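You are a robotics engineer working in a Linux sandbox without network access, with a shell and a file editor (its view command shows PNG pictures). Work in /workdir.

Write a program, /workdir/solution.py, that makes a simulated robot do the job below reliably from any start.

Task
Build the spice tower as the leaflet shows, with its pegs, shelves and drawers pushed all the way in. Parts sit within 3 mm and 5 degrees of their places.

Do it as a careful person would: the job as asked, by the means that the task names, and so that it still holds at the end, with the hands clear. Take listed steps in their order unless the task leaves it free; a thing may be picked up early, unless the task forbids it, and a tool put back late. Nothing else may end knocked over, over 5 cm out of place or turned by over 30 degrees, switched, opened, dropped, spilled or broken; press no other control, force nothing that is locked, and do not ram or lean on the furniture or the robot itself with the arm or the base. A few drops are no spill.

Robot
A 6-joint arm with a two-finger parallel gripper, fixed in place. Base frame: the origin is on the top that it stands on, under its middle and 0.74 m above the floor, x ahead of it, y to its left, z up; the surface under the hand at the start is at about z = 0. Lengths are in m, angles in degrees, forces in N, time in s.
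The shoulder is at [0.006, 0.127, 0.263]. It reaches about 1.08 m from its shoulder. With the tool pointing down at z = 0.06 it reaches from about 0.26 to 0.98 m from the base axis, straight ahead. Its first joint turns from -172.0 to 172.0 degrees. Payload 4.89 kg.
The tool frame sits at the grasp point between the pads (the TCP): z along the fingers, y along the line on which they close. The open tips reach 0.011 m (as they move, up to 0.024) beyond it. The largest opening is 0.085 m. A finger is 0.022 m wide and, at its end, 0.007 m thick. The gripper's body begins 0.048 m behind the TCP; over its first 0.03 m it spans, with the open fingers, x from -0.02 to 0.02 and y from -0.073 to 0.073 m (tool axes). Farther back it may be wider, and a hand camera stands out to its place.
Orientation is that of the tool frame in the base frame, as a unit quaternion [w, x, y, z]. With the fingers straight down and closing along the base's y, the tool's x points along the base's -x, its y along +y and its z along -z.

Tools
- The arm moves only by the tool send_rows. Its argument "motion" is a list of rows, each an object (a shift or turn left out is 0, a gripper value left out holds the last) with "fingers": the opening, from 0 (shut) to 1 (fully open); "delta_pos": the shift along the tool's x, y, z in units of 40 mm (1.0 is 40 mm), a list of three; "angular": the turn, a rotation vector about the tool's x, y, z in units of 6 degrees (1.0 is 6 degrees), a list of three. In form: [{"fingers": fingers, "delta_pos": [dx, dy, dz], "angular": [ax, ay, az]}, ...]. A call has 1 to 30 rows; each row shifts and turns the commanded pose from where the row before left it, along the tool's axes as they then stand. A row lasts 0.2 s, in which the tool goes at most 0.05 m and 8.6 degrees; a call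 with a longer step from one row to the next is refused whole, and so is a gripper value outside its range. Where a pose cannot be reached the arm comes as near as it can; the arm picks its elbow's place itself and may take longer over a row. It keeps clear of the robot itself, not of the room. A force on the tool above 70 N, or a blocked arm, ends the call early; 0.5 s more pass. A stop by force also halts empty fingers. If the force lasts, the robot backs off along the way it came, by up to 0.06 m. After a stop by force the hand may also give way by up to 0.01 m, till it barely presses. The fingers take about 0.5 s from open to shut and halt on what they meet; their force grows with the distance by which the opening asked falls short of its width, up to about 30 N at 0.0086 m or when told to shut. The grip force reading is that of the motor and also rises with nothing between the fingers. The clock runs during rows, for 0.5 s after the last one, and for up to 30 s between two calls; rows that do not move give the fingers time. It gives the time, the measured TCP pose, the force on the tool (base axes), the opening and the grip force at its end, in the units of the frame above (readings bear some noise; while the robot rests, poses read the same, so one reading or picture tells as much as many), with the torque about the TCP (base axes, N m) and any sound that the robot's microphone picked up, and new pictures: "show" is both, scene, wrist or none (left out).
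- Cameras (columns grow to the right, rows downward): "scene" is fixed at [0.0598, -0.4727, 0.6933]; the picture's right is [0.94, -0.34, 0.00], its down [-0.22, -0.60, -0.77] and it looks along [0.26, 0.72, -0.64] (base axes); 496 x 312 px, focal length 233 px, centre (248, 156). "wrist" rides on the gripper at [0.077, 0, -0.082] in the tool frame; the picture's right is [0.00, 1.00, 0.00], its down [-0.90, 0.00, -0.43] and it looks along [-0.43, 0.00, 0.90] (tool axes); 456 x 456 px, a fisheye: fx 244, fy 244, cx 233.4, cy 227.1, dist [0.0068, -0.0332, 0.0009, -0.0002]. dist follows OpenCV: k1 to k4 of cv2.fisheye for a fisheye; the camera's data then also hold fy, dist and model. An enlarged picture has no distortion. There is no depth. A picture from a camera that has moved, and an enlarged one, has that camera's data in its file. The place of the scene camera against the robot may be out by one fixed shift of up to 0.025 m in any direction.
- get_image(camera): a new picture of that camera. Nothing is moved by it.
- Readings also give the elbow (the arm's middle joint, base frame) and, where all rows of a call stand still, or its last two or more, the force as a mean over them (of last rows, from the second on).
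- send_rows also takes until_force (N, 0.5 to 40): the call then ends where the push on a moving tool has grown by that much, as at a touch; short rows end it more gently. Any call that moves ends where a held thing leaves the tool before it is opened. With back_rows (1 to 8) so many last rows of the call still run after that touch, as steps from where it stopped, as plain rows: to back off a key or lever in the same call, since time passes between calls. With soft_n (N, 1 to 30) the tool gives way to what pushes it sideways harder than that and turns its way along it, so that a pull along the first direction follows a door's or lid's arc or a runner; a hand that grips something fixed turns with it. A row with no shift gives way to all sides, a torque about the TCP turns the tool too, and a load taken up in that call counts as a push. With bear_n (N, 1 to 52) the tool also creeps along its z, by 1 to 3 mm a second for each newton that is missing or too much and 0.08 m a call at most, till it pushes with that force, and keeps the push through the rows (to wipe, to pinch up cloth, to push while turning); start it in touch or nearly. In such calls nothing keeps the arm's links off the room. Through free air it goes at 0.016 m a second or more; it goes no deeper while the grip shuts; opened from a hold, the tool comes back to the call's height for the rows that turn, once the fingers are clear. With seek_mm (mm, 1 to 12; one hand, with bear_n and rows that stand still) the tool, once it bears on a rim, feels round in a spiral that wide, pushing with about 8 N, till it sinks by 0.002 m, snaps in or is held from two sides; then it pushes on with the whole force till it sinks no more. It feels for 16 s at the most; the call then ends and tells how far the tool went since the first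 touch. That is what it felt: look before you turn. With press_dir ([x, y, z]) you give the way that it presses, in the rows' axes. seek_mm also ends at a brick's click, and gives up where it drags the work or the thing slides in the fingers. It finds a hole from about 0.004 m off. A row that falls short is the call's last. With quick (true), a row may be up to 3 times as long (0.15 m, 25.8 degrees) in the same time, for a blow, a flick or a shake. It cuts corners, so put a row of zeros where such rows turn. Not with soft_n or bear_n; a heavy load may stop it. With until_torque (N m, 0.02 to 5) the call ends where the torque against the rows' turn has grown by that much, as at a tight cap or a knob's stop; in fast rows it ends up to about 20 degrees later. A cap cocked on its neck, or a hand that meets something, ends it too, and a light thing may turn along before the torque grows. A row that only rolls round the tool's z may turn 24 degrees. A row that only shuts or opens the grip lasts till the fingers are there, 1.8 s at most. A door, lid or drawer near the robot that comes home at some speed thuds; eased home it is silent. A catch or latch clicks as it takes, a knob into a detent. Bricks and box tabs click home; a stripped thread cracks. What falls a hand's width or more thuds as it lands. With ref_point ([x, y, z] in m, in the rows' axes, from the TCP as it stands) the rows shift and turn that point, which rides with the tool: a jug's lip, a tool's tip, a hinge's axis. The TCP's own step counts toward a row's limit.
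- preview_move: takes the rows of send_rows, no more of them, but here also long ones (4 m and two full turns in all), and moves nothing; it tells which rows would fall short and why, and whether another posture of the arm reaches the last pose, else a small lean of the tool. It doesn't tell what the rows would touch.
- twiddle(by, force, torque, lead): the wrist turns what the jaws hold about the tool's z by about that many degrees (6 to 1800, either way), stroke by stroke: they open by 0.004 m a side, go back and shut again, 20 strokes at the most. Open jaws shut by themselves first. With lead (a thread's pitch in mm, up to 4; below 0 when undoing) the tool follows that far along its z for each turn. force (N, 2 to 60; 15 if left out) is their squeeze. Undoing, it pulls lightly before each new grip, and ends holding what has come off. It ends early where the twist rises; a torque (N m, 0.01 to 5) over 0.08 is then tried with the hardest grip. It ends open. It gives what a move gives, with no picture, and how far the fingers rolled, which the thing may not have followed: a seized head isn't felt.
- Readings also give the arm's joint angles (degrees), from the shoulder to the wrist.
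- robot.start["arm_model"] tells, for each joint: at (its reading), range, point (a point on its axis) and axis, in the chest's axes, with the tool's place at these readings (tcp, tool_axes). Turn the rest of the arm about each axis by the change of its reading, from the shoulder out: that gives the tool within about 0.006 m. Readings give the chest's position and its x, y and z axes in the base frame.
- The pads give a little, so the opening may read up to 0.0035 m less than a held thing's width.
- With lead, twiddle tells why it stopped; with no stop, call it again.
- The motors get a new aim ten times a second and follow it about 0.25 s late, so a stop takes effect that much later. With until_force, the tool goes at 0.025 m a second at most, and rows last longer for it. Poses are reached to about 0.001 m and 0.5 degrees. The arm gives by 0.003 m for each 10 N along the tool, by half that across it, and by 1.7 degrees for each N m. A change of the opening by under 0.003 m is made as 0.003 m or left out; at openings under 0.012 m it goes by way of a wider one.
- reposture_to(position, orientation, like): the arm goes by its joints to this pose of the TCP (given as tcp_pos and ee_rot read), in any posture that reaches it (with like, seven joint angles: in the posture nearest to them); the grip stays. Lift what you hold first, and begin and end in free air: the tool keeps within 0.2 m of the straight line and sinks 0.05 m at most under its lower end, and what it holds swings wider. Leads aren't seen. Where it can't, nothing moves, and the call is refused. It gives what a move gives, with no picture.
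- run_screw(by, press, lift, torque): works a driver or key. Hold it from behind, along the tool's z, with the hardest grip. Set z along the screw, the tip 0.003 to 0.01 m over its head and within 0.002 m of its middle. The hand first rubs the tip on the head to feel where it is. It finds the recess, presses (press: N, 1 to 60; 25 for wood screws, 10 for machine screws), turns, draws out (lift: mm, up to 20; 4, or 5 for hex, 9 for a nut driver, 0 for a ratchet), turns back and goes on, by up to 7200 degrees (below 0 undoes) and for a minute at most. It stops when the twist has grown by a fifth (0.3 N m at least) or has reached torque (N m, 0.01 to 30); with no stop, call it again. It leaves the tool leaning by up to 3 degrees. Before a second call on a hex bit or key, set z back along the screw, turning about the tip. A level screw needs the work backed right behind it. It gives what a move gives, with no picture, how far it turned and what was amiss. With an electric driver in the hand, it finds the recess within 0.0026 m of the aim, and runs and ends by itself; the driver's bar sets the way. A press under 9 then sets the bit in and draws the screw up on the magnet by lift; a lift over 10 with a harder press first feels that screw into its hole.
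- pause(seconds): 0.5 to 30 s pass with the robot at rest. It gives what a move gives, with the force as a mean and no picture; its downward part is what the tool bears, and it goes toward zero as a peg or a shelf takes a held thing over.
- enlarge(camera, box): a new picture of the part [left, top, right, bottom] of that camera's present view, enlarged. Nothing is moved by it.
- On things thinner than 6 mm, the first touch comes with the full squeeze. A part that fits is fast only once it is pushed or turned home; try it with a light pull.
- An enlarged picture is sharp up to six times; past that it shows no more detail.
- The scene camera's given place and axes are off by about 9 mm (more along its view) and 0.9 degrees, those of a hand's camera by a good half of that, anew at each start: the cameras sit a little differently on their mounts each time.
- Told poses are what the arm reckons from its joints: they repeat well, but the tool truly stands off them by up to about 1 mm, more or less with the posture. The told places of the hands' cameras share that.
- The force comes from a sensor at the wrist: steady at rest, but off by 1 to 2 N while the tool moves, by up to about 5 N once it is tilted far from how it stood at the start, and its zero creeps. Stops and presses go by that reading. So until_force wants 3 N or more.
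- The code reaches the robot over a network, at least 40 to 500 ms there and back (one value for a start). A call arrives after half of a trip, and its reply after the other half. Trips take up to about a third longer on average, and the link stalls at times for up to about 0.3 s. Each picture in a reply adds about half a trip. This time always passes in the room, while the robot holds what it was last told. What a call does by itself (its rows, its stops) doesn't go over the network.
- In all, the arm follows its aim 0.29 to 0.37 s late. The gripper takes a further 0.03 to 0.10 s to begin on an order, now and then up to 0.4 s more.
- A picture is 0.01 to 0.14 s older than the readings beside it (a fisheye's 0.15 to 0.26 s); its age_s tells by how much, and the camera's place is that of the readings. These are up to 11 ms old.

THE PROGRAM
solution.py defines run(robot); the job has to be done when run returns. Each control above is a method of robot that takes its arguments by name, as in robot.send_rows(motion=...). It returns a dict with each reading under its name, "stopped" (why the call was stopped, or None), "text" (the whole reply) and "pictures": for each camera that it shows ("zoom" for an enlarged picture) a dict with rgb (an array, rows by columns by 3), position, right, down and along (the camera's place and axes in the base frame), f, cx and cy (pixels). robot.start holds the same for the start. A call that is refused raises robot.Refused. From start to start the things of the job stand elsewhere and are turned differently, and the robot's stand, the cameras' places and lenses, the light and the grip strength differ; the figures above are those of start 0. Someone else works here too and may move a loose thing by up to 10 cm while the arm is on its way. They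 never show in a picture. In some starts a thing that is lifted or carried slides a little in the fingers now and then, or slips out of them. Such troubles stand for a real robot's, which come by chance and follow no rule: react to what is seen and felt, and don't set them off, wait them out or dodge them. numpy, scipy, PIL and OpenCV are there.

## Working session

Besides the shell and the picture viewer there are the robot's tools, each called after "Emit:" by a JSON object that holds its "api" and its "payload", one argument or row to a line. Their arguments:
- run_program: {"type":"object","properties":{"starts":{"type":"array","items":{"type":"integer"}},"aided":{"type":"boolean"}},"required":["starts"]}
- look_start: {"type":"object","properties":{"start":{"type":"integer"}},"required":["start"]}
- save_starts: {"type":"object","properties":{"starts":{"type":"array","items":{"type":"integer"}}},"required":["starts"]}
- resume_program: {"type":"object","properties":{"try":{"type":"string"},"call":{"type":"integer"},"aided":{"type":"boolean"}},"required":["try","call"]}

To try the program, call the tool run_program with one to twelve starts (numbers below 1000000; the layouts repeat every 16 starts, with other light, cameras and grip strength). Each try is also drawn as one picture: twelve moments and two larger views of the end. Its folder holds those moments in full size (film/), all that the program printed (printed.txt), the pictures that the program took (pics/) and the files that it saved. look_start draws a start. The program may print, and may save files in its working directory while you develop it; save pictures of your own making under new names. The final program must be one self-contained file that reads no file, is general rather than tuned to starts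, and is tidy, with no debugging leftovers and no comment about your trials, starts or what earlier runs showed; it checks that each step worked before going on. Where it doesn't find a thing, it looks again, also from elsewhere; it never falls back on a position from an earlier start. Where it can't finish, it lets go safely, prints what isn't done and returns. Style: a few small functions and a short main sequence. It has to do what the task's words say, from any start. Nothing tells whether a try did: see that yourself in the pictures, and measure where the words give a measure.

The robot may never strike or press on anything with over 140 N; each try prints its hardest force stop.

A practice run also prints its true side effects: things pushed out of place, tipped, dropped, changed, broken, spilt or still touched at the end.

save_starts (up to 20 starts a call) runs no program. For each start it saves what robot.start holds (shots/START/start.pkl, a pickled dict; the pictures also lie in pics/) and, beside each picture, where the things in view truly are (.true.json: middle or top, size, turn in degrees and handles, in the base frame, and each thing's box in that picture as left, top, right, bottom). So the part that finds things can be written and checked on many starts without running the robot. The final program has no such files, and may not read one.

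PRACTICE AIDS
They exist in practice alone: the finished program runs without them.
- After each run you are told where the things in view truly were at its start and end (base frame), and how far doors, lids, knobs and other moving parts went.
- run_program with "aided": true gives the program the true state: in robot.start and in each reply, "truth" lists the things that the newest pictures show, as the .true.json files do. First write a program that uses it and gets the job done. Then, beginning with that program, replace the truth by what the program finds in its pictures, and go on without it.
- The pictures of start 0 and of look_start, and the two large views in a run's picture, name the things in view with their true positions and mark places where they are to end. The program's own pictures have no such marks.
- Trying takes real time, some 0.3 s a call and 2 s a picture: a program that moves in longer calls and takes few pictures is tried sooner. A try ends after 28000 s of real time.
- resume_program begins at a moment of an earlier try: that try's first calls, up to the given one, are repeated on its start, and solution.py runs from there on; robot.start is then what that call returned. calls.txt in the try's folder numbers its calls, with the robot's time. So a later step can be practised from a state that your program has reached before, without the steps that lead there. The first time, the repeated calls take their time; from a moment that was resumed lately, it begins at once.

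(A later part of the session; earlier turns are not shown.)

```bash
cd /workdir && cat src/a_geometry.py src/b_hand.py src/c_parts.py
```

```text
"""Builds the spice tower: base, sides, top, pegs, shelves and drawers, in the leaflet's order.

Lengths are in mm and angles in degrees; a pose is a 4 x 4 matrix. Every thing is a union of
convex pieces. That one model serves to find it in the pictures, to measure it on the table and
in the hand, and to keep the arm clear of it.
"""
import itertools
from contextlib import suppress
from copy import copy
from dataclasses import dataclass, field, replace
from functools import lru_cache

import cv2
import numpy as np
from numpy.linalg import inv, norm
from scipy.optimize import least_squares
from scipy.spatial import ConvexHull
from scipy.spatial.transform import Rotation


class Setback(Exception):
    """A step did not work out and has to be looked at again."""


# ---------------------------------------------------------------- geometry

def shift(x=0.0, y=0.0, z=0.0):
    pose = np.eye(4)
    pose[:3, 3] = x, y, z
    return pose


def step(change):
    """The pose that a shift and a rotation vector, six numbers, stand for."""
    pose = shift(*change[:3])
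    pose[:3, :3] = cv2.Rodrigues(np.radians(np.array(change[3:], float)))[0]
    return pose


def turn(x=0.0, y=0.0, z=0.0):
    return step([0, 0, 0, x, y, z])


def between(start, end):
    """The six numbers that lead from one pose to another, in the axes of the first."""
    change = inv(start) @ end
    return np.r_[change[:3, 3], Rotation.from_matrix(change[:3, :3]).as_rotvec(degrees=True)]


def apply(pose, points):
    return np.asarray(points, float) @ pose[:3, :3].T + pose[:3, 3]


def unit(vectors):
    return vectors / (norm(vectors, axis=-1, keepdims=True) + 1e-12)


def heading(pose):
    return np.degrees(np.arctan2(pose[1, 0] - pose[0, 1], pose[0, 0] + pose[1, 1]))


def levelled(pose):
    """The pose set flat on the table."""
    return shift(*pose[:2, 3]) @ turn(z=heading(pose))


def box(*spans):
    """Corners of a box. A span is a half width or a tuple of coordinates."""
    spans = [span if isinstance(span, tuple) else (-span, span) for span in spans]
    return np.array(list(itertools.product(*spans)), float)


def drum(*rings, sides=12):
    """Corners of a body of revolution about z, given as (radius, height) rings."""
    angles = np.arange(sides) * 2 * np.pi / sides
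    return np.vstack([np.c_[r * np.cos(angles), r * np.sin(angles), np.full(sides, z)] for r, z in rings])


def hull(*corners):
    return np.vstack(corners)


def pair(*pieces):
    """The pieces together with their copies mirrored in x."""
    return [piece * [side, 1, 1] for piece in pieces for side in (1, -1)]


class Shape:
    """A union of convex pieces, with points and their directions along its true edges."""

    def __init__(self, pieces, spacing):
        hulls = [ConvexHull(piece) for piece in pieces]
        self.pieces = pieces
        self.planes = [np.unique(h.equations.round(6), axis=0) for h in hulls]
        self.corners = np.vstack(pieces)
        self.low, self.high = self.corners.min(0), self.corners.max(0)
        self.middle, self.radius = (self.low + self.high) / 2, norm(self.high - self.low) / 2
        points, ways = [], []
        for piece, h in zip(pieces, hulls):
            for face, corner in itertools.product(range(len(h.simplices)), range(3)):
                other = h.neighbors[face, corner]
                if other > face and h.equations[face, :3] @ h.equations[other, :3] < 0.9999:
                    a, b = piece[np.delete(h.simplices[face], corner)]
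                    count = max(1, round(norm(b - a) / spacing))
                    points += [a + (b - a) * (k + 0.5) / count for k in range(count)]
                    ways += [unit(b - a)] * count
        points, ways = np.array(points), np.array(ways)
        across = unit(np.cross(ways, [0.27, 0.53, 0.8]))
        ring = [points + 0.1 * (np.cos(a) * across + np.sin(a) * np.cross(ways, across))
                for a in np.arange(24) * np.pi / 12 + 0.01]
        filled = (self.distance(np.vstack(ring)) < 1e-4).reshape(24, -1).mean(0)
        true_edge = (abs(filled - 0.5) > 0.06) & (filled < 0.95)
        self.points, self.ways = points[true_edge], ways[true_edge]

    def distance(self, points):
        """How far the points are outside, at least; negative inside."""
        nearest = np.inf
        for piece, planes in zip(self.pieces, self.planes):
            by_planes = (points @ planes[:, :3].T + planes[:, 3]).max(1)
            by_box = norm(points - points.clip(piece.min(0), piece.max(0)), axis=1)
            nearest = np.minimum(nearest, np.where(by_box > 0, np.maximum(by_planes, by_box), by_planes))
        return nearest

    def hides(self, points, eye, grow):
        """Which of the points the shape, grown by a margin, hides from the eye."""
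        hidden = np.zeros(len(points), bool)
        for planes in self.planes:
            slope = (eye - points) @ planes[:, :3].T
            cut = (grow - points @ planes[:, :3].T - planes[:, 3]) / np.where(abs(slope) < 1e-9, 1e-9, slope)
            hidden |= np.where(slope < 0, cut, 0).max(1).clip(0) < np.where(slope >= 0, cut, 1).min(1).clip(max=1)
        return hidden


# ---------------------------------------------------------------- the robot's build

DOWN = turn(y=180)
LENS = shift(77, 0, -82) @ turn(y=-25.5)
SHOULDER = np.array([60.0, 0.0, 263.0])
UPPER_ARM, FOREARM, WRIST_OFFSET, WRIST_LINK, TOOL_LENGTH = 425, 392, 134, 100, 242
JOINT_RANGES = np.array([[-165, 165], [-45, 105], [10, 155], [-60, 265], [20, 160], [-172, 172]])


def fingertips(width):
    """How far the tips reach beyond the TCP at this opening."""
    return 11 + 0.922 * (np.sqrt(57 ** 2 - (width / 2 - 5) ** 2) - 42.9)


@lru_cache(maxsize=None)
def hand_shape(width, with_camera=True):
    tip, pad = fingertips(width), width / 2
    knuckle = (55 + width * 0.085, -63 - width * 0.28)
    finger = [box((pad, pad + 7), 11, (tip - 37.5, tip)),
              hull(box((pad + 7, pad + 13), 7.5, (tip - 6,)), box((pad + 7, pad + 14), 7.5, (tip - 38,))),
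              hull(box((pad + 2, pad + 14), 7.5, (tip - 38,)), box((pad + 2, pad + 32), 7.5, (tip - 57, tip - 46))),
              hull(box((pad + 2, pad + 13), 19.5, (tip - 50, tip - 39)), box((7, 19), 19.5, (-83, -71))),
              hull(box((pad + 19, pad + 32), 13.5, (tip - 57, tip - 46)),
                   box((knuckle[0] - 8, knuckle[0] + 8), 13.5, (knuckle[1] - 8, knuckle[1] + 8)))]
    body = [box(20, 38, (-80, -62)), drum((38, -72), (38, -145)), box((-60, -36), 24, (-175, -105))]
    camera = [hull(box((36,), 8, (-140, -120)), box((76,), 8, (-112, -96))), apply(LENS, box(16, 16, (-32, -5)))]
    return Shape([piece[:, [1, 0, 2]] for piece in pair(*finger)] + body + camera * with_camera, 6)


def pad_shape(width):
    """The faces that the bright plates behind the pads' rubber turn to the camera."""
    tip = fingertips(width)
    face = box((width / 2 + 1.3, width / 2 + 6.5), (11.1, 11.3), (tip - 37, tip - 2.9))
    return Shape([piece[:, [1, 0, 2]] for piece in pair(face)], 1)


def joints_for(pose):
    """The joint angles that put the TCP at the pose, or None if they are out of range."""
    along = pose[:3, 2]
    wrist = pose[:3, 3] - TOOL_LENGTH * along - SHOULDER
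    if norm(wrist[:2]) < WRIST_OFFSET + 40:
        return None
    pan = np.arctan2(wrist[1], wrist[0]) - np.arcsin(WRIST_OFFSET / norm(wrist[:2]))
    outward, sideways = np.array([np.cos(pan), np.sin(pan), 0]), np.array([-np.sin(pan), np.cos(pan), 0])
    link = unit(np.cross(along, sideways))
    far, high = (wrist - WRIST_LINK * link) @ outward, wrist[2] - WRIST_LINK * link[2]
    cosine = (far ** 2 + high ** 2 - UPPER_ARM ** 2 - FOREARM ** 2) / (2 * UPPER_ARM * FOREARM)
    elbow = np.arccos(np.clip(cosine, -1, 1))
    lift = np.arctan2(far, high) - np.arctan2(FOREARM * np.sin(elbow), UPPER_ARM + FOREARM * np.cos(elbow))
    joints = np.degrees([pan, lift, elbow, lift + elbow - np.arctan2(-link[2], link @ outward),
                         np.arccos(np.clip(along @ sideways, -1, 1)),
                         np.arctan2(pose[:3, 0] @ np.cross(link, along), -pose[:3, 0] @ link)])
    return joints if ((joints >= JOINT_RANGES[:, 0]) & (joints <= JOINT_RANGES[:, 1])).all() else None


def arm_frames(joints):
    """The frames of upper arm, forearm, wrist and tool at these joint angles."""
    upper = shift(*SHOULDER) @ turn(z=joints[0]) @ turn(y=joints[1])
    fore = upper @ shift(z=UPPER_ARM) @ turn(y=joints[2])
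    wrist = fore @ shift(z=FOREARM) @ turn(y=-joints[3])
    tool = wrist @ shift(WRIST_LINK, WRIST_OFFSET) @ turn(x=90 - joints[4]) @ DOWN @ shift(z=TOOL_LENGTH)
    return upper, fore, wrist, tool @ turn(z=joints[5])


ARM_RODS = [(0, (0, 90, 0), (0, 160, 0), 78), (0, (0, 138, 0), (0, 138, 400), 55),
            (1, (0, 27, 0), (0, 147, 0), 62), (1, (0, 7, 0), (0, 7, 390), 45), (2, (0, -13, 0), (0, 127, 0), 46),
            (2, (-10, 134, 0), (110, 134, 0), 46), (3, (0, 0, -262), (0, 0, -160), 44)]
ARM_BALLS = [(frame, np.linspace(start, end, 2 + int(norm(np.subtract(end, start)) / 30)), radius)
             for frame, start, end, radius in ARM_RODS]


# ---------------------------------------------------------------- the kit

@dataclass(eq=False)
class Grip:
    pose: np.ndarray    # the tool in the part's frame
    width: float
    opening: float
    final: bool         # the part can be fitted with it; the others only serve to lay it anew


@dataclass(eq=False)
class Kind:
    shape: Shape
    paint: dict                                 # points on and around it, by their tint
    lies: tuple = ((0, 0, 0),)                  # the turns by which it may be found lying
    grips: list = field(default_factory=list)   # the best first
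    entry: tuple = (0, 0, 0)                    # its way from the mouth of its seat to its place
    pushed: float = 0                           # how much of that way may be left to a push
    pushes: list = field(default_factory=list)  # grips that only touch it, to push it home
    rests: list = field(default_factory=lambda: [shift()])   # how it may be let go to lie the right way up
    heights: tuple = (4,)                       # about where it may be found resting


@dataclass(eq=False)
class Thing:
    name: str
    kind: Kind
    pose: np.ndarray
    lost: bool = False    # it is no longer at this pose

    @property
    def middle(self):
        return apply(self.pose, self.kind.shape.middle)


def grips(spot, width, bite, leans, flips=(0,), play=10, final=True):
    """Grips that close along the y of spot, which lies bite deep between the pads.

    Unleaned, the tool comes down the z of spot; unflipped, its camera is towards -x.
    """
    return [Grip(spot @ turn(y=lean) @ turn(z=flip) @ DOWN @ shift(z=bite - fingertips(width)),
                 width, width + play, final) for lean in leans for flip in flips]


def pushes(spot, width, postures):
    """Ways to push along the x of spot with the leading corners of the fingertips, by lean and flip."""
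    return [Grip(spot @ turn(y=lean) @ turn(z=flip) @ DOWN @ shift(-11 if flip else 11, 0, -fingertips(width)), width, width, False)
            for lean, flip in postures]


def plate(x, y, z, slot):
    """A plate with the two slots for the sides."""
    return [box(x, (-y, -slot), z), box(x, (slot, y), z), box(26.9, slot, z), *pair(box((39.1, x), slot, z))]


ALONG_X = turn(z=90)
BOTH = (0, 180)
FROM_THE_FRONT = ((-38, 0), (-50, 0), (-62, 180))
ON_ANY_SIDE = ((90, 0, 0), (-90, 0, 0), (0, 90, 0), (0, -90, 0))

BASE = Kind(Shape(plate(61.8, 57.8, (0.4, 25.5), 25.5), 3),
            {'brown': box((-51, -15, 15, 51), (-46, -15, 15, 46), (25.5,))},
            grips=grips(shift(z=26) @ ALONG_X, 54, 6, [0], BOTH, play=4), heights=(2,))

SIDE = Kind(Shape([box((-6, 2), 43, (0, 164)), *[box((2, 6), 43, z) for z in ((0, 49), (58, 107), (116, 164))],
                   hull(box(6, 25, (-14.5, 0)), box(4, 23, (-17,))),
                   box(6, 16, (164, 173.6)), box(6, (5.4, 16), (173.6, 184)), box(6, (-16, -5.4), (173.6, 184)),
                   hull(box(6, 16, (184, 195)), box(4, 12, (200,)))], 3),
            {'brown': hull(box((-2,), 43, (10, 35, 70, 95, 130, 155)), box(6, 25, (25, 82, 140)))}, ON_ANY_SIDE,
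            [grip for lean in (-45, -55, -35, -65, -75) for edge in BOTH
             for grip in grips(turn(z=edge) @ shift(0, -24, 144) @ ALONG_X, 12, 17.5, [lean])],
            entry=(0, 0, -17))

TOP = Kind(Shape(plate(58, 52, (0, 9.3), 16.6) + [drum((6, 9.3), (6, 22)), drum((6, 21), (11, 24), (11, 34), (7, 38))], 3),
           {'brown': box((-48, -20, 20, 48), (-42, -25, 25, 42), (0, 9.3))}, ((0, 0, 0),),
           [grip for lean in (0, -15) for yaw in (0, 15, -15)
            for grip in grips(shift(z=29) @ turn(z=yaw), 22, 13, [lean], BOTH, play=20)]
           + [grip for yaw in range(0, 360, 45) for grip in grips(shift(z=29) @ turn(z=yaw), 22, 10, [-30], BOTH, 20, False)],
           entry=(0, 0, -36))

PEG = Kind(Shape([box((-19, -4), 6.6, (0, 17.5)), hull(box((-4, 12), 5, (0, 9)), box((19,), 3.5, (1.5, 7.5)))], 1.5),
           {'black': hull(box((-15, -8), 3, (17.5,)), box((0, 5, 10), 2, (9,)), box((-15, -8), 6.6, (4, 13)), box((0, 5, 10), 5, (4.5,)))},
           ((0, 0, 0), *ON_ANY_SIDE[:2]),
           grips(shift(-17, 0, 9), 14, 6, [0], BOTH, play=12) + grips(shift(-17, 0, 11), 14, 4, [-15], BOTH, play=12)
           + [grip for side in (1, -1) for grip in grips(shift(0, 0, 8) @ turn(x=80 * side) @ ALONG_X, 38, 3, [0], BOTH, 12, False)],
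           entry=(23, 0, 0), pushed=8, pushes=pushes(shift(-19, 0, 5), 0, itertools.product((-10, -25, 0), BOTH)),
           rests=[shift(), shift(z=2.3) @ turn(x=20), shift(z=2.3) @ turn(x=-20)])

SHELF = Kind(Shape([box(33.8, (-45.8, -38), 3.8), hull(box(30.5, (-38, 42), 3.8), box(28.7, (46,), 2))], 3),
             {'pale': box((-22, 0, 22), (-28, 0, 20, 38), 3.8), 'brown': box((-27, -9, 9, 27), (-42,), 3.8)}, ((0, 0, 0),),
             grips(shift(0, -39, 0) @ ALONG_X, 68, 7, [-30, -20], play=12) + grips(shift(0, -37, 2) @ ALONG_X, 68, 1, [-22], play=12)
             + grips(shift(0, -10, 0) @ ALONG_X, 61.4, 2.5, [0], BOTH, play=14, final=False),
             entry=(0, 84, 0), pushed=42, pushes=pushes(shift(y=-46) @ ALONG_X, 26, FROM_THE_FRONT),
             rests=[shift(z=4)], heights=(4, 20))

KNOB = shift(z=16) @ turn(x=-90)
DRAWER = Kind(Shape([box(33.6, (-36.5, -28.8), (0.3, 47.5)), *pair(box((22.9, 26.1), (-28.8, 48.5), (0.3, 44.4))),
                     box(22.9, (-28.8, 48.5), (0.3, 4.5)), hull(box(26.1, (48.5,), (0.3, 44.4)), box(24, (53.8,), (2, 42.2))),
                     apply(KNOB, drum((4, -47.3), (4, -36.5))), apply(KNOB, drum((8, -52.7), (8, -47.3)))], 3),
              {}, ((0, 0, 0), *ON_ANY_SIDE[2:]),
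              grips(shift(0, -34, 34) @ ALONG_X, 68, 12, [-35, -25], play=8)
              + grips(shift(0, -33, 34) @ ALONG_X, 68, 12, [0, -15, 15, 30], BOTH, play=8, final=False)
              + grips(shift(0, -33, 38), 8, 8, [0, -20, 20, -35, 35], BOTH, play=14, final=False)
              + grips(shift(0, 30, 32) @ ALONG_X, 53, 12, [0, 20, 35, -20], BOTH, play=12, final=False),
              entry=(0, 83, 0), pushed=36, pushes=pushes(shift(0, -37, 18) @ ALONG_X, 26, FROM_THE_FRONT))

FRONT = hull(box((-28, -14, 0, 14, 28), (-33,), (47.5,)), box((-26, -16, 16, 26), (-36.5,), (8, 20)), box(33.6, (-33,), (8, 24, 40)))
DRAWERS = {colour: replace(DRAWER, paint={colour: FRONT}) for colour in ('green', 'yellow', 'blue')}

SHEET = shift(0, -96, 2) @ turn(x=-30)
LEAFLET = Kind(Shape([apply(SHEET, box(210, (0, 2), (0, 302))), hull(box(195, (-92, 96), (0,)), box(195, (50,), (245,)))], 10),
               {'white': apply(SHEET, hull(box(203, (0,), (8, 100, 200, 294)), box((-120, -40, 40, 120), (0,), (6, 296)))),
                'pale': hull(box((-200, -100, 0, 100, 200), (-112,), (0,)), box(228, (-90,), (0,)),
                             apply(SHEET, box(225, (0,), (100, 200)))),
                'brown': apply(SHEET, hull(box((130, 178), (0,), (42, 98)), box((-150,), (0,), (195,))))},
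               grips=grips(SHEET @ shift(0, 1, 290), 2, 15, [0, -20, 20], BOTH, play=34), heights=(0,))

SLAB = box(125, 122.5, (0, 8))
RACK = [SLAB] + [box(x, (y - 15, y + 15), (8, 24)) for x in ((-72, -54), (34, 52)) for y in (40, 92)]
TRAY = [SLAB, *pair(box((35, 75), (56, 104), (8, 20)))]
BOARDS = {'panel board': Kind(Shape(RACK, 8), {}), 'drawer board': Kind(Shape(TRAY, 8), {})}
PACKED_BOARDS = {
    'panel board': Kind(Shape([SLAB] + [box((-91, 73), (y - 6, y + 6), (8, 94)) for y in (40, 92)], 8),
                        {'white': hull(box(117, (-110, -80, -50, -20, 10, 66, 115), (8,)), box((-80, -40, 0, 40, 80), (-115, 0, 115), (8,))),
                         'brown': box((-80, -50, -20, 10, 40, 65), (40, 92), (94,))}, heights=(0,)),
    'drawer board': Kind(Shape([SLAB, *pair(box((24, 86), (27, 119), (20, 28)))]
                               + [piece + (x, -63, 8) for piece in DRAWER.shape.pieces[:5] for x in (-89, -1)], 8),
                         {'white': hull(box(105, (20, 50, 80, 110), (8,)), box((0,), (30, 60, 90, 115), (8,)), box((50, 80, 115), (-115, -60, 0), (8,))),
                          'pale': box((-72, -38, 38, 72), (50, 80, 108), (28,))},
                         heights=(0,))}

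ON_BOARD = {    # the parts that come on each board, and the spots of those that are held by its rack or tray
    'panel board': (('top', None), ('side', (-9, 40, 51)), ('side', (-9, 92, 51)), ('peg', None), ('peg', None)),
    'drawer board': (('shelf', (-55, 73, 24)), ('shelf', (55, 73, 24)),
                     ('blue drawer', (-89, -63, 32)), ('green drawer', (-1, -63, 32)), ('yellow drawer', None))}

STAND = Kind(Shape([box((-135, 155), (-220, 155), (0, 100)), box((-135, -65), (-210, -140), (100, 1200))], 100), {})

PLAN = [('side', SIDE, shift(-33, 0, 26)), ('side', SIDE, shift(33, 0, 26) @ turn(z=180)),
        ('top', TOP, shift(z=190)),
        ('peg', PEG, shift(-35, 0, 200.5)), ('peg', PEG, shift(35, 0, 200.5) @ turn(z=180)),
        ('shelf', SHELF, shift(0, -5, 79.5)), ('shelf', SHELF, shift(0, -5, 137.5)),
        *[(f'{colour} drawer', DRAWERS[colour], shift(0, -14, z)) for colour, z in zip(DRAWERS, (27.5, 84.5, 142.5))]]




@lru_cache(maxsize=None)
def carcass(count):
    """The shape of the base with so many of its sides and top."""
    return Shape(BASE.shape.pieces + [apply(place, piece) for _, kind, place in PLAN[:count] for piece in kind.shape.pieces], 3)


class Tower:
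    """The base, and the parts that are in it with their poses against it."""

    def __init__(self, base):
        self.base, self.parts = base, {}

    def stand_at(self, pose):
        self.base.pose = pose
        for thing, place in self.parts.items():
            thing.pose = pose @ place

    def add(self, thing):
        self.parts[thing] = inv(self.base.pose) @ thing.pose
```

```bash
cd /workdir && cat src/d_arm.py src/e_vision.py
```

```text
# ---------------------------------------------------------------- moving

SAFE_HEIGHT, ELBOW_ROOM = 300, 220    # below that height the arm stays so near to the things of the job


class Arm:
    """Moves the tool clear of the things it knows of, and keeps track of what it holds."""

    def __init__(self, robot):
        self.robot, self.reply = robot, robot.start
        self.aim = self.pose
        self.things = [Thing('stand', STAND, shift())]
        self.load = self.grip = self.hold = None    # the held thing, its grip, and its pose in the tool frame

    @property
    def pose(self):
        pose = shift(*np.multiply(self.reply['tcp_pos'], 1000))
        pose[:3, :3] = Rotation.from_quat(np.roll(self.reply['ee_rot'], -1)).as_matrix()
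        return pose

    @property
    def width(self):
        return self.reply['grip_width'] * 1000

    @property
    def force(self):
        return np.array(self.reply['contact_force'])

    def known(self, *but):
        """The things that lie about in known places."""
        return [thing for thing in self.things if not thing.lost and thing not in (self.load, *but)]

    def clearance(self, pose, width=None, ignore=None, laden=False):
        """The least gap between the robot at this tool pose and the things, safety margins taken off."""
        joints = joints_for(pose)
        if joints is None:
            return -np.inf
        hand = hand_shape(round(self.width if width is None else width))
        frames = arm_frames(joints)
        points = [apply(pose, hand.points)] + [apply(frames[k], centres) for k, centres, _ in ARM_BALLS]
        margins = [0.5 + 0.06 * (hand.high[2] - hand.points[:, 2])] + [np.full(len(c), r + 15) for _, c, r in ARM_BALLS]
        if laden and self.load:
            points.append(apply(pose @ self.hold, self.load.kind.shape.points[::3]))
            margins.append(np.zeros(len(points[-1])))
        points, margins = np.vstack(points), np.concatenate(margins)
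        gap, astray = min(50, (points[:, 2] - margins).min()), points[:, 2] - margins < SAFE_HEIGHT
        for thing in self.things:
            shape, local = thing.kind.shape, (points - thing.pose[:3, 3]) @ thing.pose[:3, :3]
            outside = local - local.clip(shape.low, shape.high)
            astray &= norm(outside @ thing.pose[:2, :3].T, axis=1) + margins > ELBOW_ROOM
            near = norm(outside, axis=1) - margins < max(gap, 0.1)
            if thing not in (self.load, ignore) and near.any():
                gap = min(gap, (shape.distance(local[near]) - margins[near]).min())
        return min(gap, (points[astray, 2] - margins[astray] - SAFE_HEIGHT).min(initial=gap))

    def follow(self, poses, rest=2, **options):
        """Sends the poses as rows and rests for some more. False if the motion was stopped on the way."""
        poses = [*poses, *[poses[-1]] * rest]
        for rows in np.array_split(poses, -(-len(poses) // 30)):
            changes = [between(a, b).round(4) for a, b in zip([self.aim, *rows], rows)]
            self.reply = self.robot.send_rows(
                motion=[{'delta_pos': list(c[:3] / 40), 'angular': list(c[3:] / 6)} for c in changes], **options)
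            error = between(rows[-1], self.pose)    # rows add up unseen, so the reckoned aim is drawn to the readings
            self.aim = rows[-1] @ step(error * (1 if self.reply['stopped'] or norm(error) > 1.2 else 0.4))
            if self.load and self.width < self.grip.width - 5:
                thing = self.release()
                thing.pose = shift(z=-apply(thing.pose, thing.kind.shape.corners)[:, 2].min()) @ thing.pose
                thing.lost = True
                raise Setback(f'the {thing.name} slipped out of the fingers')
            if self.reply['stopped']:
                return False
        return True

    def slide(self, goal, speed=100, **options):
        """Goes straight to the goal, at the speed in mm/s."""
        change = between(self.aim, goal)
        count = int(max(norm(change[:3]) * 5 / speed, norm(change[3:]) / 5)) + 1
        return self.follow([self.aim @ step(change * (k + 1) / count) for k in range(count)], **options)

    def travel(self, goal):
        """Goes to the goal on the lowest way that is well clear of everything."""
        enough = min(self.clearance(self.aim, laden=True), self.clearance(goal, laden=True), 33) - 3
        best, best_gap = None, min(enough, 0)
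        for height in (0, 100, 170, 240, 310, 380, 450, 520):
            way = joint_way([self.aim, raised(self.aim, height), raised(goal, height), goal])
            gap = min((self.clearance(pose, laden=True) for pose in way), default=-np.inf)
            if gap > best_gap:
                best, best_gap = way, gap
            if gap >= enough:
                break
        if best is None:
            raise Setback('there is no clear way for the arm')
        if not self.follow(best):
            raise Setback(f"the arm was stopped on its way: {self.reply['stopped']}")

    def fingers(self, opening):
        self.reply = self.robot.send_rows(motion=[{'fingers': min(opening / 85, 1)}])

    def release(self):
        """Takes note that the load is no longer held, and gives it."""
        thing, self.load = self.load, None
        thing.pose = self.pose @ self.hold
        return thing


def raised(pose, height):
    """The pose lifted to the height, and drawn in towards the shoulder as far as it needs to be."""
    lifted = shift(z=max(0, height - pose[2, 3])) @ pose
    inward = unit((SHOULDER - pose[:3, 3]) * [1, 1, 0])
    options = (shift(*inward * distance) @ lifted for distance in range(0, 300, 25))
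    return next((option for option in options if joints_for(option) is not None), pose)


def joint_way(poses):
    """Tool poses, a row apart, along straight lines in joint space; it starts and ends gently."""
    knots = [joints_for(pose) for pose in poses]
    if any(knot is None for knot in knots):
        return []
    joints = np.vstack([np.linspace(a, b, 2 + int(abs(b - a).max() / 6)) for a, b in zip(knots, knots[1:])])
    tools = [arm_frames(q)[3] for q in joints]
    changes = np.array([between(a, b) for a, b in zip(tools, tools[1:])])
    effort = np.r_[0, np.cumsum(np.maximum(norm(changes[:, :3], axis=1) / 42, norm(changes[:, 3:], axis=1) / 7.2))]
    paces = np.ones(int(effort[-1]) + 3)
    paces[[0, -1]] = 0.5
    marks = np.cumsum(paces) / paces.sum() * effort[-1]
    return [arm_frames([np.interp(mark, effort, column) for column in joints.T])[3] for mark in marks]


# ---------------------------------------------------------------- seeing

BINS = 12    # edge directions that are told apart
RANDOM = np.random.default_rng(0)
TINTS = {    # middles and half widths of lightness, warmth and redness, all from the logs of the colours
    'white': ((5.35, 0.09, -0.03), (0.65, 0.11, 0.06)), 'pale': ((5.1, 0.37, -0.085), (0.7, 0.13, 0.06)),
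    'brown': ((4.7, 0.53, 0.01), (0.8, 0.24, 0.075)), 'black': ((4.1, 0.22, 0.03), (0.75, 0.18, 0.12)),
    'blue': ((5.0, -0.27, -0.06), (0.9, 0.2, 0.12)), 'green': ((5.0, 0.1, -0.42), (0.9, 0.2, 0.23)),
    'yellow': ((5.1, 0.6, -0.4), (1.0, 0.24, 0.22))}
LIGHTS = [(0.62, -0.09), (1, -0.1), (1, -0.01), (1, 0.08)]    # gain and cast of the warmth: glaring, cool, plain, warm
MOUNT_SIGMAS = np.array([4, 4, 9, 0.5, 0.5, 0.5])       # how far the camera may sit off, in its own axes
SWIVEL_SIGMAS = np.array([0.4, 0.3, 0.4, 0.5, 0.5, 0.5])  # what is left of that about the TCP once the pads are seen
ARM_SIGMAS = np.array([0.7, 0.7, 0.7, 0.12, 0.12, 0.12])


def hues(tones):
    return tones @ np.float32([[1 / 3, 1, 1], [1 / 3, 0, -2], [1 / 3, -1, 1]])


def tinted(tones, tint):
    """How well the tones go with the tint under each of the lights, from -1 to 1."""
    middle, widths = np.float32(TINTS[tint])
    seen, lit = hues(tones), [middle * (1, gain, 1) + (0.4 * (1 - gain), cast, 0.2 * cast) for gain, cast in LIGHTS]
    return np.array([3.5 - 3 * norm((seen - np.float32(hue)) / widths, axis=-1) for hue in lit]).clip(-1, 1)


def edge_strengths(tones):
    """For each direction of the normal, how sharp a straight edge runs through each pixel (0 to 1)."""
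    gx, gy = (cv2.Sobel(tones, -1, *order, scale=1 / 8) for order in ((1, 0), (0, 1)))
    v, u = np.mgrid[-4:5, -4:5]
    maps = []
    for angle in np.arange(BINS) * np.pi / BINS:
        c, s = float(np.cos(angle)), float(np.sin(angle))
        line = np.exp(-2 * (u * c + v * s) ** 2 - (v * c - u * s) ** 2 / 10)
        slope = cv2.filter2D(gx * c + gy * s, -1, line / line.sum())
        slope = np.sqrt(cv2.transform(slope * slope, np.ones((1, 3))))
        maps.append((slope - cv2.GaussianBlur(slope, (0, 0), 3)).clip(0))
    maps = np.array(maps)
    maps = (maps - 0.6 * np.roll(maps, BINS // 2, 0) - 0.3 * maps.max(0)).clip(0)
    return maps / (maps + 0.012)


def votes(strengths, slack):
    """How much more of an edge there is within the slack of each pixel than all around."""
    disc = cv2.getStructuringElement(cv2.MORPH_ELLIPSE, (2 * slack + 1,) * 2)
    spread = (cv2.blur(cv2.dilate(strength, disc), (slack | 1,) * 2) for strength in strengths)
    return np.array([image - cv2.blur(image, (8 * slack + 9,) * 2) for image in spread])


def direction_bins(ways):
    return np.round(np.arctan2(ways[..., 0], -ways[..., 1]) * BINS / np.pi).astype(int) % BINS


def sample(image, pixels):
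    pixels = (pixels - 0.5).astype(np.float32)
    return cv2.remap(image, pixels[..., 0], pixels[..., 1], cv2.INTER_LINEAR, borderMode=cv2.BORDER_REPLICATE)


@dataclass
class Camera:
    lens: np.ndarray      # its pose in the tool frame
    sigmas: np.ndarray    # how far it may still be off in one picture


class Picture:
    """A picture of the wrist camera, with the pose and opening of the hand that took it."""

    def __init__(self, data, camera, tool, width):
        self.focal, self.centre, self.dist = data['f'], np.array([data['cx'], data['cy']]), data.get('dist')
        self.camera, self.tool, self.width = camera, tool, width
        self.hand = [(hand_shape(round(width), False), tool)]
        self.tones = cv2.GaussianBlur(np.log(data['rgb'].astype(np.float32) + 30), (0, 0), 0.7)
        self.cache = {}

    @property
    def pose(self):
        return self.tool @ self.camera.lens

    @property
    def eye(self):
        return self.pose[:3, 3]

    def votes(self, slack):
        if slack not in self.cache:
            self.cache[slack] = votes(self.votes(0), slack) if slack else edge_strengths(self.tones)
        return self.cache[slack]

    def colours(self, points):
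        return sample(self.tones, self.pixels(points)[None])[0]

    def pixels(self, points):
        local = apply(inv(self.pose), points)
        if self.dist is None:
            return self.centre + self.focal * local[..., :2] / local[..., 2:].clip(1)
        angle = np.arctan2(norm(local[..., :2], axis=-1, keepdims=True), local[..., 2:]).clip(max=1.5)
        return self.centre + self.focal * unit(local[..., :2]) * angle * np.polyval([*self.dist[::-1], 1], angle ** 2)

    def shows(self, points, others=()):
        """Which points are in the frame and not behind the hand or the other (shape, pose) pairs."""
        pixels = self.pixels(points)
        seen = ((pixels > 4) & (pixels < np.subtract(self.tones.shape[1::-1], 4))).all(1)
        if self.dist is not None:
            seen &= norm(pixels - self.centre, axis=1) < self.focal
        for shape, pose in (*self.hand, *others):
            seen[seen] = ~shape.hides(apply(inv(pose), points[seen]), apply(inv(pose), self.eye), 0.5)
        return seen

    def shows_of(self, shape, pose, points, others=()):
        """Which of these points of a shape, given in its own axes, can be seen."""
        seen = self.shows(apply(pose, points), others)
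        seen[seen] = ~shape.hides(points[seen], apply(inv(pose), self.eye), -0.1)
        return seen


class Outline:
    """The edges of a shape that a picture should show, and how they move with its pose."""

    def __init__(self, shape, pose, picture, others):
        seen = picture.shows_of(shape, pose, shape.points, others)
        points = shape.points[seen]
        self.picture, self.pixels = picture, picture.pixels(apply(pose, points))
        self.rates = np.stack([(picture.pixels(apply(pose @ step(change), points)) - self.pixels) * 100
                               for change in np.eye(6) / 100], axis=-1)
        ways = np.einsum('nij,nj->ni', self.rates[..., :3], shape.ways[seen])
        self.scale = picture.focal / norm(apply(pose, shape.middle) - picture.eye)
        self.weights = (norm(ways, axis=1) / self.scale).clip(max=1)
        self.normals, self.bins = unit(ways)[:, ::-1] * [-1, 1], direction_bins(ways)
        self.across = np.einsum('ni,nij->nj', self.normals, self.rates)
        self.crosswise = (self.bins - np.bincount(self.bins, self.weights, BINS).argmax() + 1) % BINS > 2

    def votes(self, changes, slack, some=slice(None)):
        """The picture's votes for some of the edge points after each of the pose changes."""
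        maps = self.picture.votes(slack)
        u, v = (self.pixels[some, :, None] + self.rates[some] @ np.transpose(changes)).transpose(1, 0, 2)
        return maps[self.bins[some, None], v.clip(0, maps.shape[1] - 1).astype(int), u.clip(0, maps.shape[2] - 1).astype(int)]

    def offsets(self, reach):
        """How far from each edge point the picture has an edge, and how trusty that is."""
        steps = np.arange(-reach - 2, reach + 3)
        line = self.pixels[:, None] + steps[:, None] * self.normals[:, None]
        along = self.normals[:, None, ::-1] * [1, -1]
        profile = np.mean([sample(self.picture.tones, line + side * along) for side in (-2, 0, 2)], axis=0)
        slope = norm(profile[:, 2:] - profile[:, :-2], axis=-1) / 2
        before, here, after = slope[:, :-2], slope[:, 1:-1], slope[:, 2:]
        merit = (here >= np.maximum(before, after)) * here / (here + 0.08) * np.exp(-(steps[2:-2] / reach) ** 2)
        best = np.arange(len(merit)), merit.argmax(1)
        fine = (before - after)[best] / (2 * (before - 2 * here + after)[best].clip(max=-1e-6))
        sharp = (merit[best] > 0) * here[best] ** 2 / (here[best] ** 2 + 0.04 ** 2)
        return steps[2:-2][best[1]] + fine.clip(-0.5, 0.5), sharp * self.weights / (1 + self.scale) ** 2


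def doubt_about(frame, *sigmas):
    """The covariance of a pose that is unsure by the six sigmas along and about a frame's axes."""
    ways = np.kron(np.eye(2), frame[:3, :3])
    ways[:3, 3:] = np.radians(np.cross(frame[:3, 3], frame[:3, :3].T).T)
    return ways @ np.diag(np.square(sigmas)) @ ways.T


@dataclass
class Match:
    pose: np.ndarray
    doubt: np.ndarray    # the covariance of a change of the pose, in its own axes
    support: float = 0   # how well the pictures bear out its edges, from about 0 to 0.6
    crosswise: float = 0    # the same without the edges in the main direction, which any long line would bear out
    seen: float = 0      # the share of all its edges that was in view


def best_guess(outlines, doubt):
    """The likeliest change of pose, by trying many at random around the best ones so far."""
    pool, spread, weight = np.zeros((1, 6)), doubt, inv(doubt)
    some = slice(None, None, 1 + sum(len(outline.pixels) for outline in outlines) // 300)
    for _ in range(4):
        changes = np.vstack([pool, pool[RANDOM.integers(len(pool), size=1500)]
                             + RANDOM.multivariate_normal(np.zeros(6), spread, 1500, method='eigh')])
        merits = 0
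        for outline in outlines:
            scatter = np.sqrt(np.einsum('ni,ij,nj->n', outline.across, spread, outline.across).mean())
            merits += outline.weights[some] @ outline.votes(changes, 2 ** int(np.log2(scatter / 2.5).clip(0, 3)), some)
        merits /= sum(outline.weights[some].sum() for outline in outlines) + 3
        pool = changes[np.argsort(0.004 * ((changes @ weight) * changes).sum(1) - merits)[:40]]
        spread = spread * 0.2
    return pool[0]


def fit(shape, guess, doubt, pictures, others=()):
    """Fits the shape's edges to the pictures, starting from a guess with that covariance."""
    change, known = np.zeros(6), inv(doubt)
    for reach in (0, 4, 3, 2):
        outlines = [Outline(shape, guess @ step(change), picture, others) for picture in pictures]
        outlines = [outline for outline in outlines if len(outline.pixels) >= 12]
        if not outlines:
            return Match(guess, doubt)
        if not reach:
            change = best_guess(outlines, doubt)
            continue
        (offsets, trust), move = np.hstack([outline.offsets(reach) for outline in outlines]), np.zeros(6)
        across = np.vstack([outline.across for outline in outlines])
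        for _ in range(4):
            weights = trust / (1 + (3 * (offsets - across @ move) / reach) ** 2)
            known = inv(doubt) + across.T * weights @ across
            move = np.linalg.solve(known, across.T @ (weights * offsets) - inv(doubt) @ change)
        change = change + move
    found = np.hstack([outline.votes([move], 1 + (outline.scale > 2.5))[:, 0] for outline in outlines])
    weights, crosswise = np.hstack([(outline.weights, outline.weights * outline.crosswise) for outline in outlines])
    return Match(guess @ step(change), inv(known), weights @ found / (weights.sum() + 3),
                 crosswise @ found / (crosswise.sum() + 3), len(found) / len(shape.points) / len(pictures))


def fit_plainest(shape, guess, doubts, pictures, others=()):
    """Fits with each of the ever wider covariances; a wider one has to fit clearly better to win."""
    matches = [fit(shape, guess, doubt, pictures, others) for doubt in doubts]
    return matches[np.argmax([match.support - 0.03 * rank for rank, match in enumerate(matches)])]


def paint_support(kind, pose, pictures, others=()):
    """How well the colours go with the thing at this pose, from -1 to 1."""
    means = []
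    for tint, points in kind.paint.items():
        seen = np.hstack([picture.shows_of(kind.shape, pose, points, others) for picture in pictures])
        tones = np.vstack([picture.colours(apply(pose, points)) for picture in pictures])
        means.append(tinted(tones, tint) @ seen / (seen.sum() + 0.5))
    return np.min(means, axis=0).max()


def overhead(pictures, corner, cells, cell, height, tints, others):
    """Edge votes, and the fit of each tint, on a level grid, as means over the pictures that show a cell."""
    v, u = np.mgrid[:cells, :cells]
    points = np.dstack([corner[0] + u * cell, corner[1] + v * cell, np.full(u.shape, height)])
    total, count, coarse = 0, 0, points[2::5, 2::5]
    for picture in pictures:
        shown = cv2.resize(np.float32(picture.shows(coarse.reshape(-1, 3), others).reshape(coarse.shape[:2])), u.shape)
        blur = 0.4 * cell * picture.focal / norm(points[cells // 2, cells // 2] - picture.eye)
        tones = sample(cv2.GaussianBlur(picture.tones, (0, 0), blur), picture.pixels(points))
        total += shown * np.vstack([votes(edge_strengths(tones), 1), *[tinted(tones, tint) for tint in tints]])
        count += shown
    return np.split(np.int16(200 * total / count.clip(1)), BINS + len(LIGHTS) * np.arange(len(tints)))


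def off_the_table(pictures, corner, cells, cell):
    """Which cells of a level grid are neither pale nor white, nor amid such ground."""
    v, u = np.mgrid[-80:cells * cell + 80:5, -80:cells * cell + 80:5]
    points = np.c_[corner[0] + u.ravel(), corner[1] + v.ravel(), np.zeros(u.size)]
    light = np.any([picture.shows(points) & (tinted(sample(picture.tones, picture.pixels(points).reshape(*u.shape, 2)), tint).max(0) > 0).ravel()
                    for picture in pictures for tint in ('pale', 'white')], axis=0)
    table = cv2.morphologyEx(cv2.medianBlur(np.uint8(light.reshape(u.shape)), 5), cv2.MORPH_CLOSE,
                             cv2.getStructuringElement(cv2.MORPH_ELLIPSE, (31, 31)))
    return cv2.resize(table[16:-16, 16:-16], (cells, cells)) == 0


def scan(kind, lie, pictures, centre, reach, others):
    """The poses near the centre at which a thing, lying so, best explains what is seen from above, the best first."""
    shape, up = kind.shape, lie[2, :3]
    cell = min(shape.radius / 20, 2.5 if shape.radius < 150 else 6)
    cells, rim, corner = int(2 * reach / cell), int(1.15 * shape.radius / cell) + 2, np.array(centre[:2]) - reach

    def uppermost(points):
        return ~shape.hides(points + 0.5 * up, 1e5 * up, 0.1)

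    edges = np.flatnonzero((abs(shape.ways @ up) < 0.3) & uppermost(shape.points))
    edges = edges[::1 + len(edges) // 120]
    groups = [apply(lie, shape.points[edges])] + [apply(lie, points[uppermost(points)]) for points in kind.paint.values()]
    top = groups[0][:, 2].max()

    @lru_cache(maxsize=None)
    def maps(level):
        return overhead(pictures, corner - rim * cell, cells + 2 * rim, cell, top - 3 * cell * level, kind.paint, others)

    def mean(group, yaw, layers):
        total = 0
        for (u, v, z), layer in zip(apply(turn(z=yaw), groups[group]) / cell, layers):
            u, v = round(u) + rim, round(v) + rim
            total += maps(round((top / cell - z) / 3))[group][layer, v:v + cells, u:u + cells]
        return total / np.float32(200 * len(groups[group]))

    scores = np.zeros((72, cells, cells), np.float32)
    for k in range(72):
        paints = [mean(group, 5 * k, itertools.repeat(slice(None))) for group in range(1, len(groups))]
        scores[k] = mean(0, 5 * k, direction_bins(shape.ways[edges] @ (turn(z=5 * k) @ lie)[:3, :3].T))
        scores[k] += 0.4 * np.min(paints, axis=0).max(0).clip(max=0.7)
    scores[:, off_the_table(pictures, corner, cells, cell)] = -1
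    for _ in range(16):
        k, v, u = np.unravel_index(scores.argmax(), scores.shape)
        yield shift(*corner + cell * np.array([u, v])) @ turn(z=5 * k) @ lie
        scores[np.arange(k - 5, k + 6) % 72, max(v - 8, 0):v + 9, max(u - 8, 0):u + 9] = -1


def lying(shape, turns, height):
    """The pose of a shape that is turned so and rests at that height, its middle over the origin."""
    pose = turn(*turns)
    return shift(*-apply(pose, shape.middle)[:2], height - apply(pose, shape.corners)[:, 2].min()) @ pose


def scenery(things):
    """The (shape, pose) pairs of those things that may stand in the way of a look."""
    return [(thing.kind.shape, thing.pose) for thing in things if thing.name not in BOARDS]


def doubt_at_rest(shape, pose, *sigmas):
    """The covariance of a pose that is unsure along and about the base frame's axes through the shape's middle."""
    return doubt_about(inv(pose) @ shift(*apply(pose, shape.middle)), *sigmas)


def recognise(kind, pictures, centre, reach, things):
    """Ratings and poses, the best first, of what looks like this kind and is none of the known things."""
    shape, small = kind.shape, kind.shape.radius < 150
    others = scenery(things)
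    tall = [other for other in others if other[0].radius > 150]
    rivals = others if small else [(thing.kind.shape, thing.pose) for thing in things]
    guesses = []
    for turns, height in itertools.product(kind.lies, kind.heights):
        fresh = (pose for pose in scan(kind, lying(shape, turns, height), pictures, centre, reach, tall)
                 if not any(encloses(*rival, apply(pose, shape.middle)) for rival in rivals))
        guesses += itertools.islice(fresh, 3 + 4 // len(kind.lies) // len(kind.heights))

    def rated(guess, sigmas):
        match = fit(shape, guess, doubt_at_rest(shape, guess, *sigmas), pictures, others)
        return min(match.support, match.crosswise) + 0.25 * min(paint_support(kind, match.pose, pictures, others), 0.3), match.pose

    level = [rated(guess, (3, 3, 4, 0.5, 0.5, 3) if small else (6, 6, 1, 0.2, 0.2, 3)) for guess in guesses]
    level.sort(key=lambda match: -match[0])
    tilted = [rated(pose, (4, 4, 4, 7, 7, 4)) for _, pose in level[:4] if small]
    return sorted(level + [(rating - 0.03, pose) for rating, pose in tilted], key=lambda match: -match[0])


def encloses(shape, pose, point):
    local = apply(inv(pose), point)
    return ((local > shape.low - 2) & (local < shape.high + 2)).all()


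def calibrate_on_pads(camera, pictures):
    """Finds where the camera sits from the finger pads in its pictures."""
    for picture, share in zip(map(copy, pictures), (1, 0.4, 0.2)):
        picture.hand = []
        match = fit(pad_shape(picture.width), picture.tool, doubt_about(camera.lens, *share * MOUNT_SIGMAS), [picture])
        camera.lens = inv(match.pose) @ picture.tool @ camera.lens


def calibrate_on_base(camera, pictures, base):
    """Finds how the camera is turned from pictures of the base. Gives the base's pose and the worst misfit."""
    start, base_sigmas = camera.lens, np.array([6, 6, 1, 0.1, 0.1, 3])
    for share in (1, 0.5, 0.25):
        views, flat = [], levelled(base)
        for picture in pictures:
            doubt = doubt_about(inv(flat) @ picture.tool, *ARM_SIGMAS + share * SWIVEL_SIGMAS) + np.diag((share * base_sigmas) ** 2)
            match = fit(BASE.shape, flat, doubt, [picture])
            weight = np.linalg.cholesky(inv(match.doubt + doubt_about(inv(flat) @ picture.tool, *0.6 * ARM_SIGMAS))).T
            views.append((picture.tool, inv(picture.tool @ camera.lens) @ match.pose, weight))

        def misfits(x):
            return np.concatenate([weight @ between(tool @ step(x[:6]) @ start @ seen, flat @ step(x[6:]))
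                                   for tool, seen, weight in views] + [x / np.r_[SWIVEL_SIGMAS, base_sigmas]])

        result = least_squares(misfits, np.zeros(12), loss='soft_l1')
        camera.lens, base = step(result.x[:6]) @ start, flat @ step(result.x[6:])
    camera.sigmas = ARM_SIGMAS
    return base, abs(result.fun).max()
```

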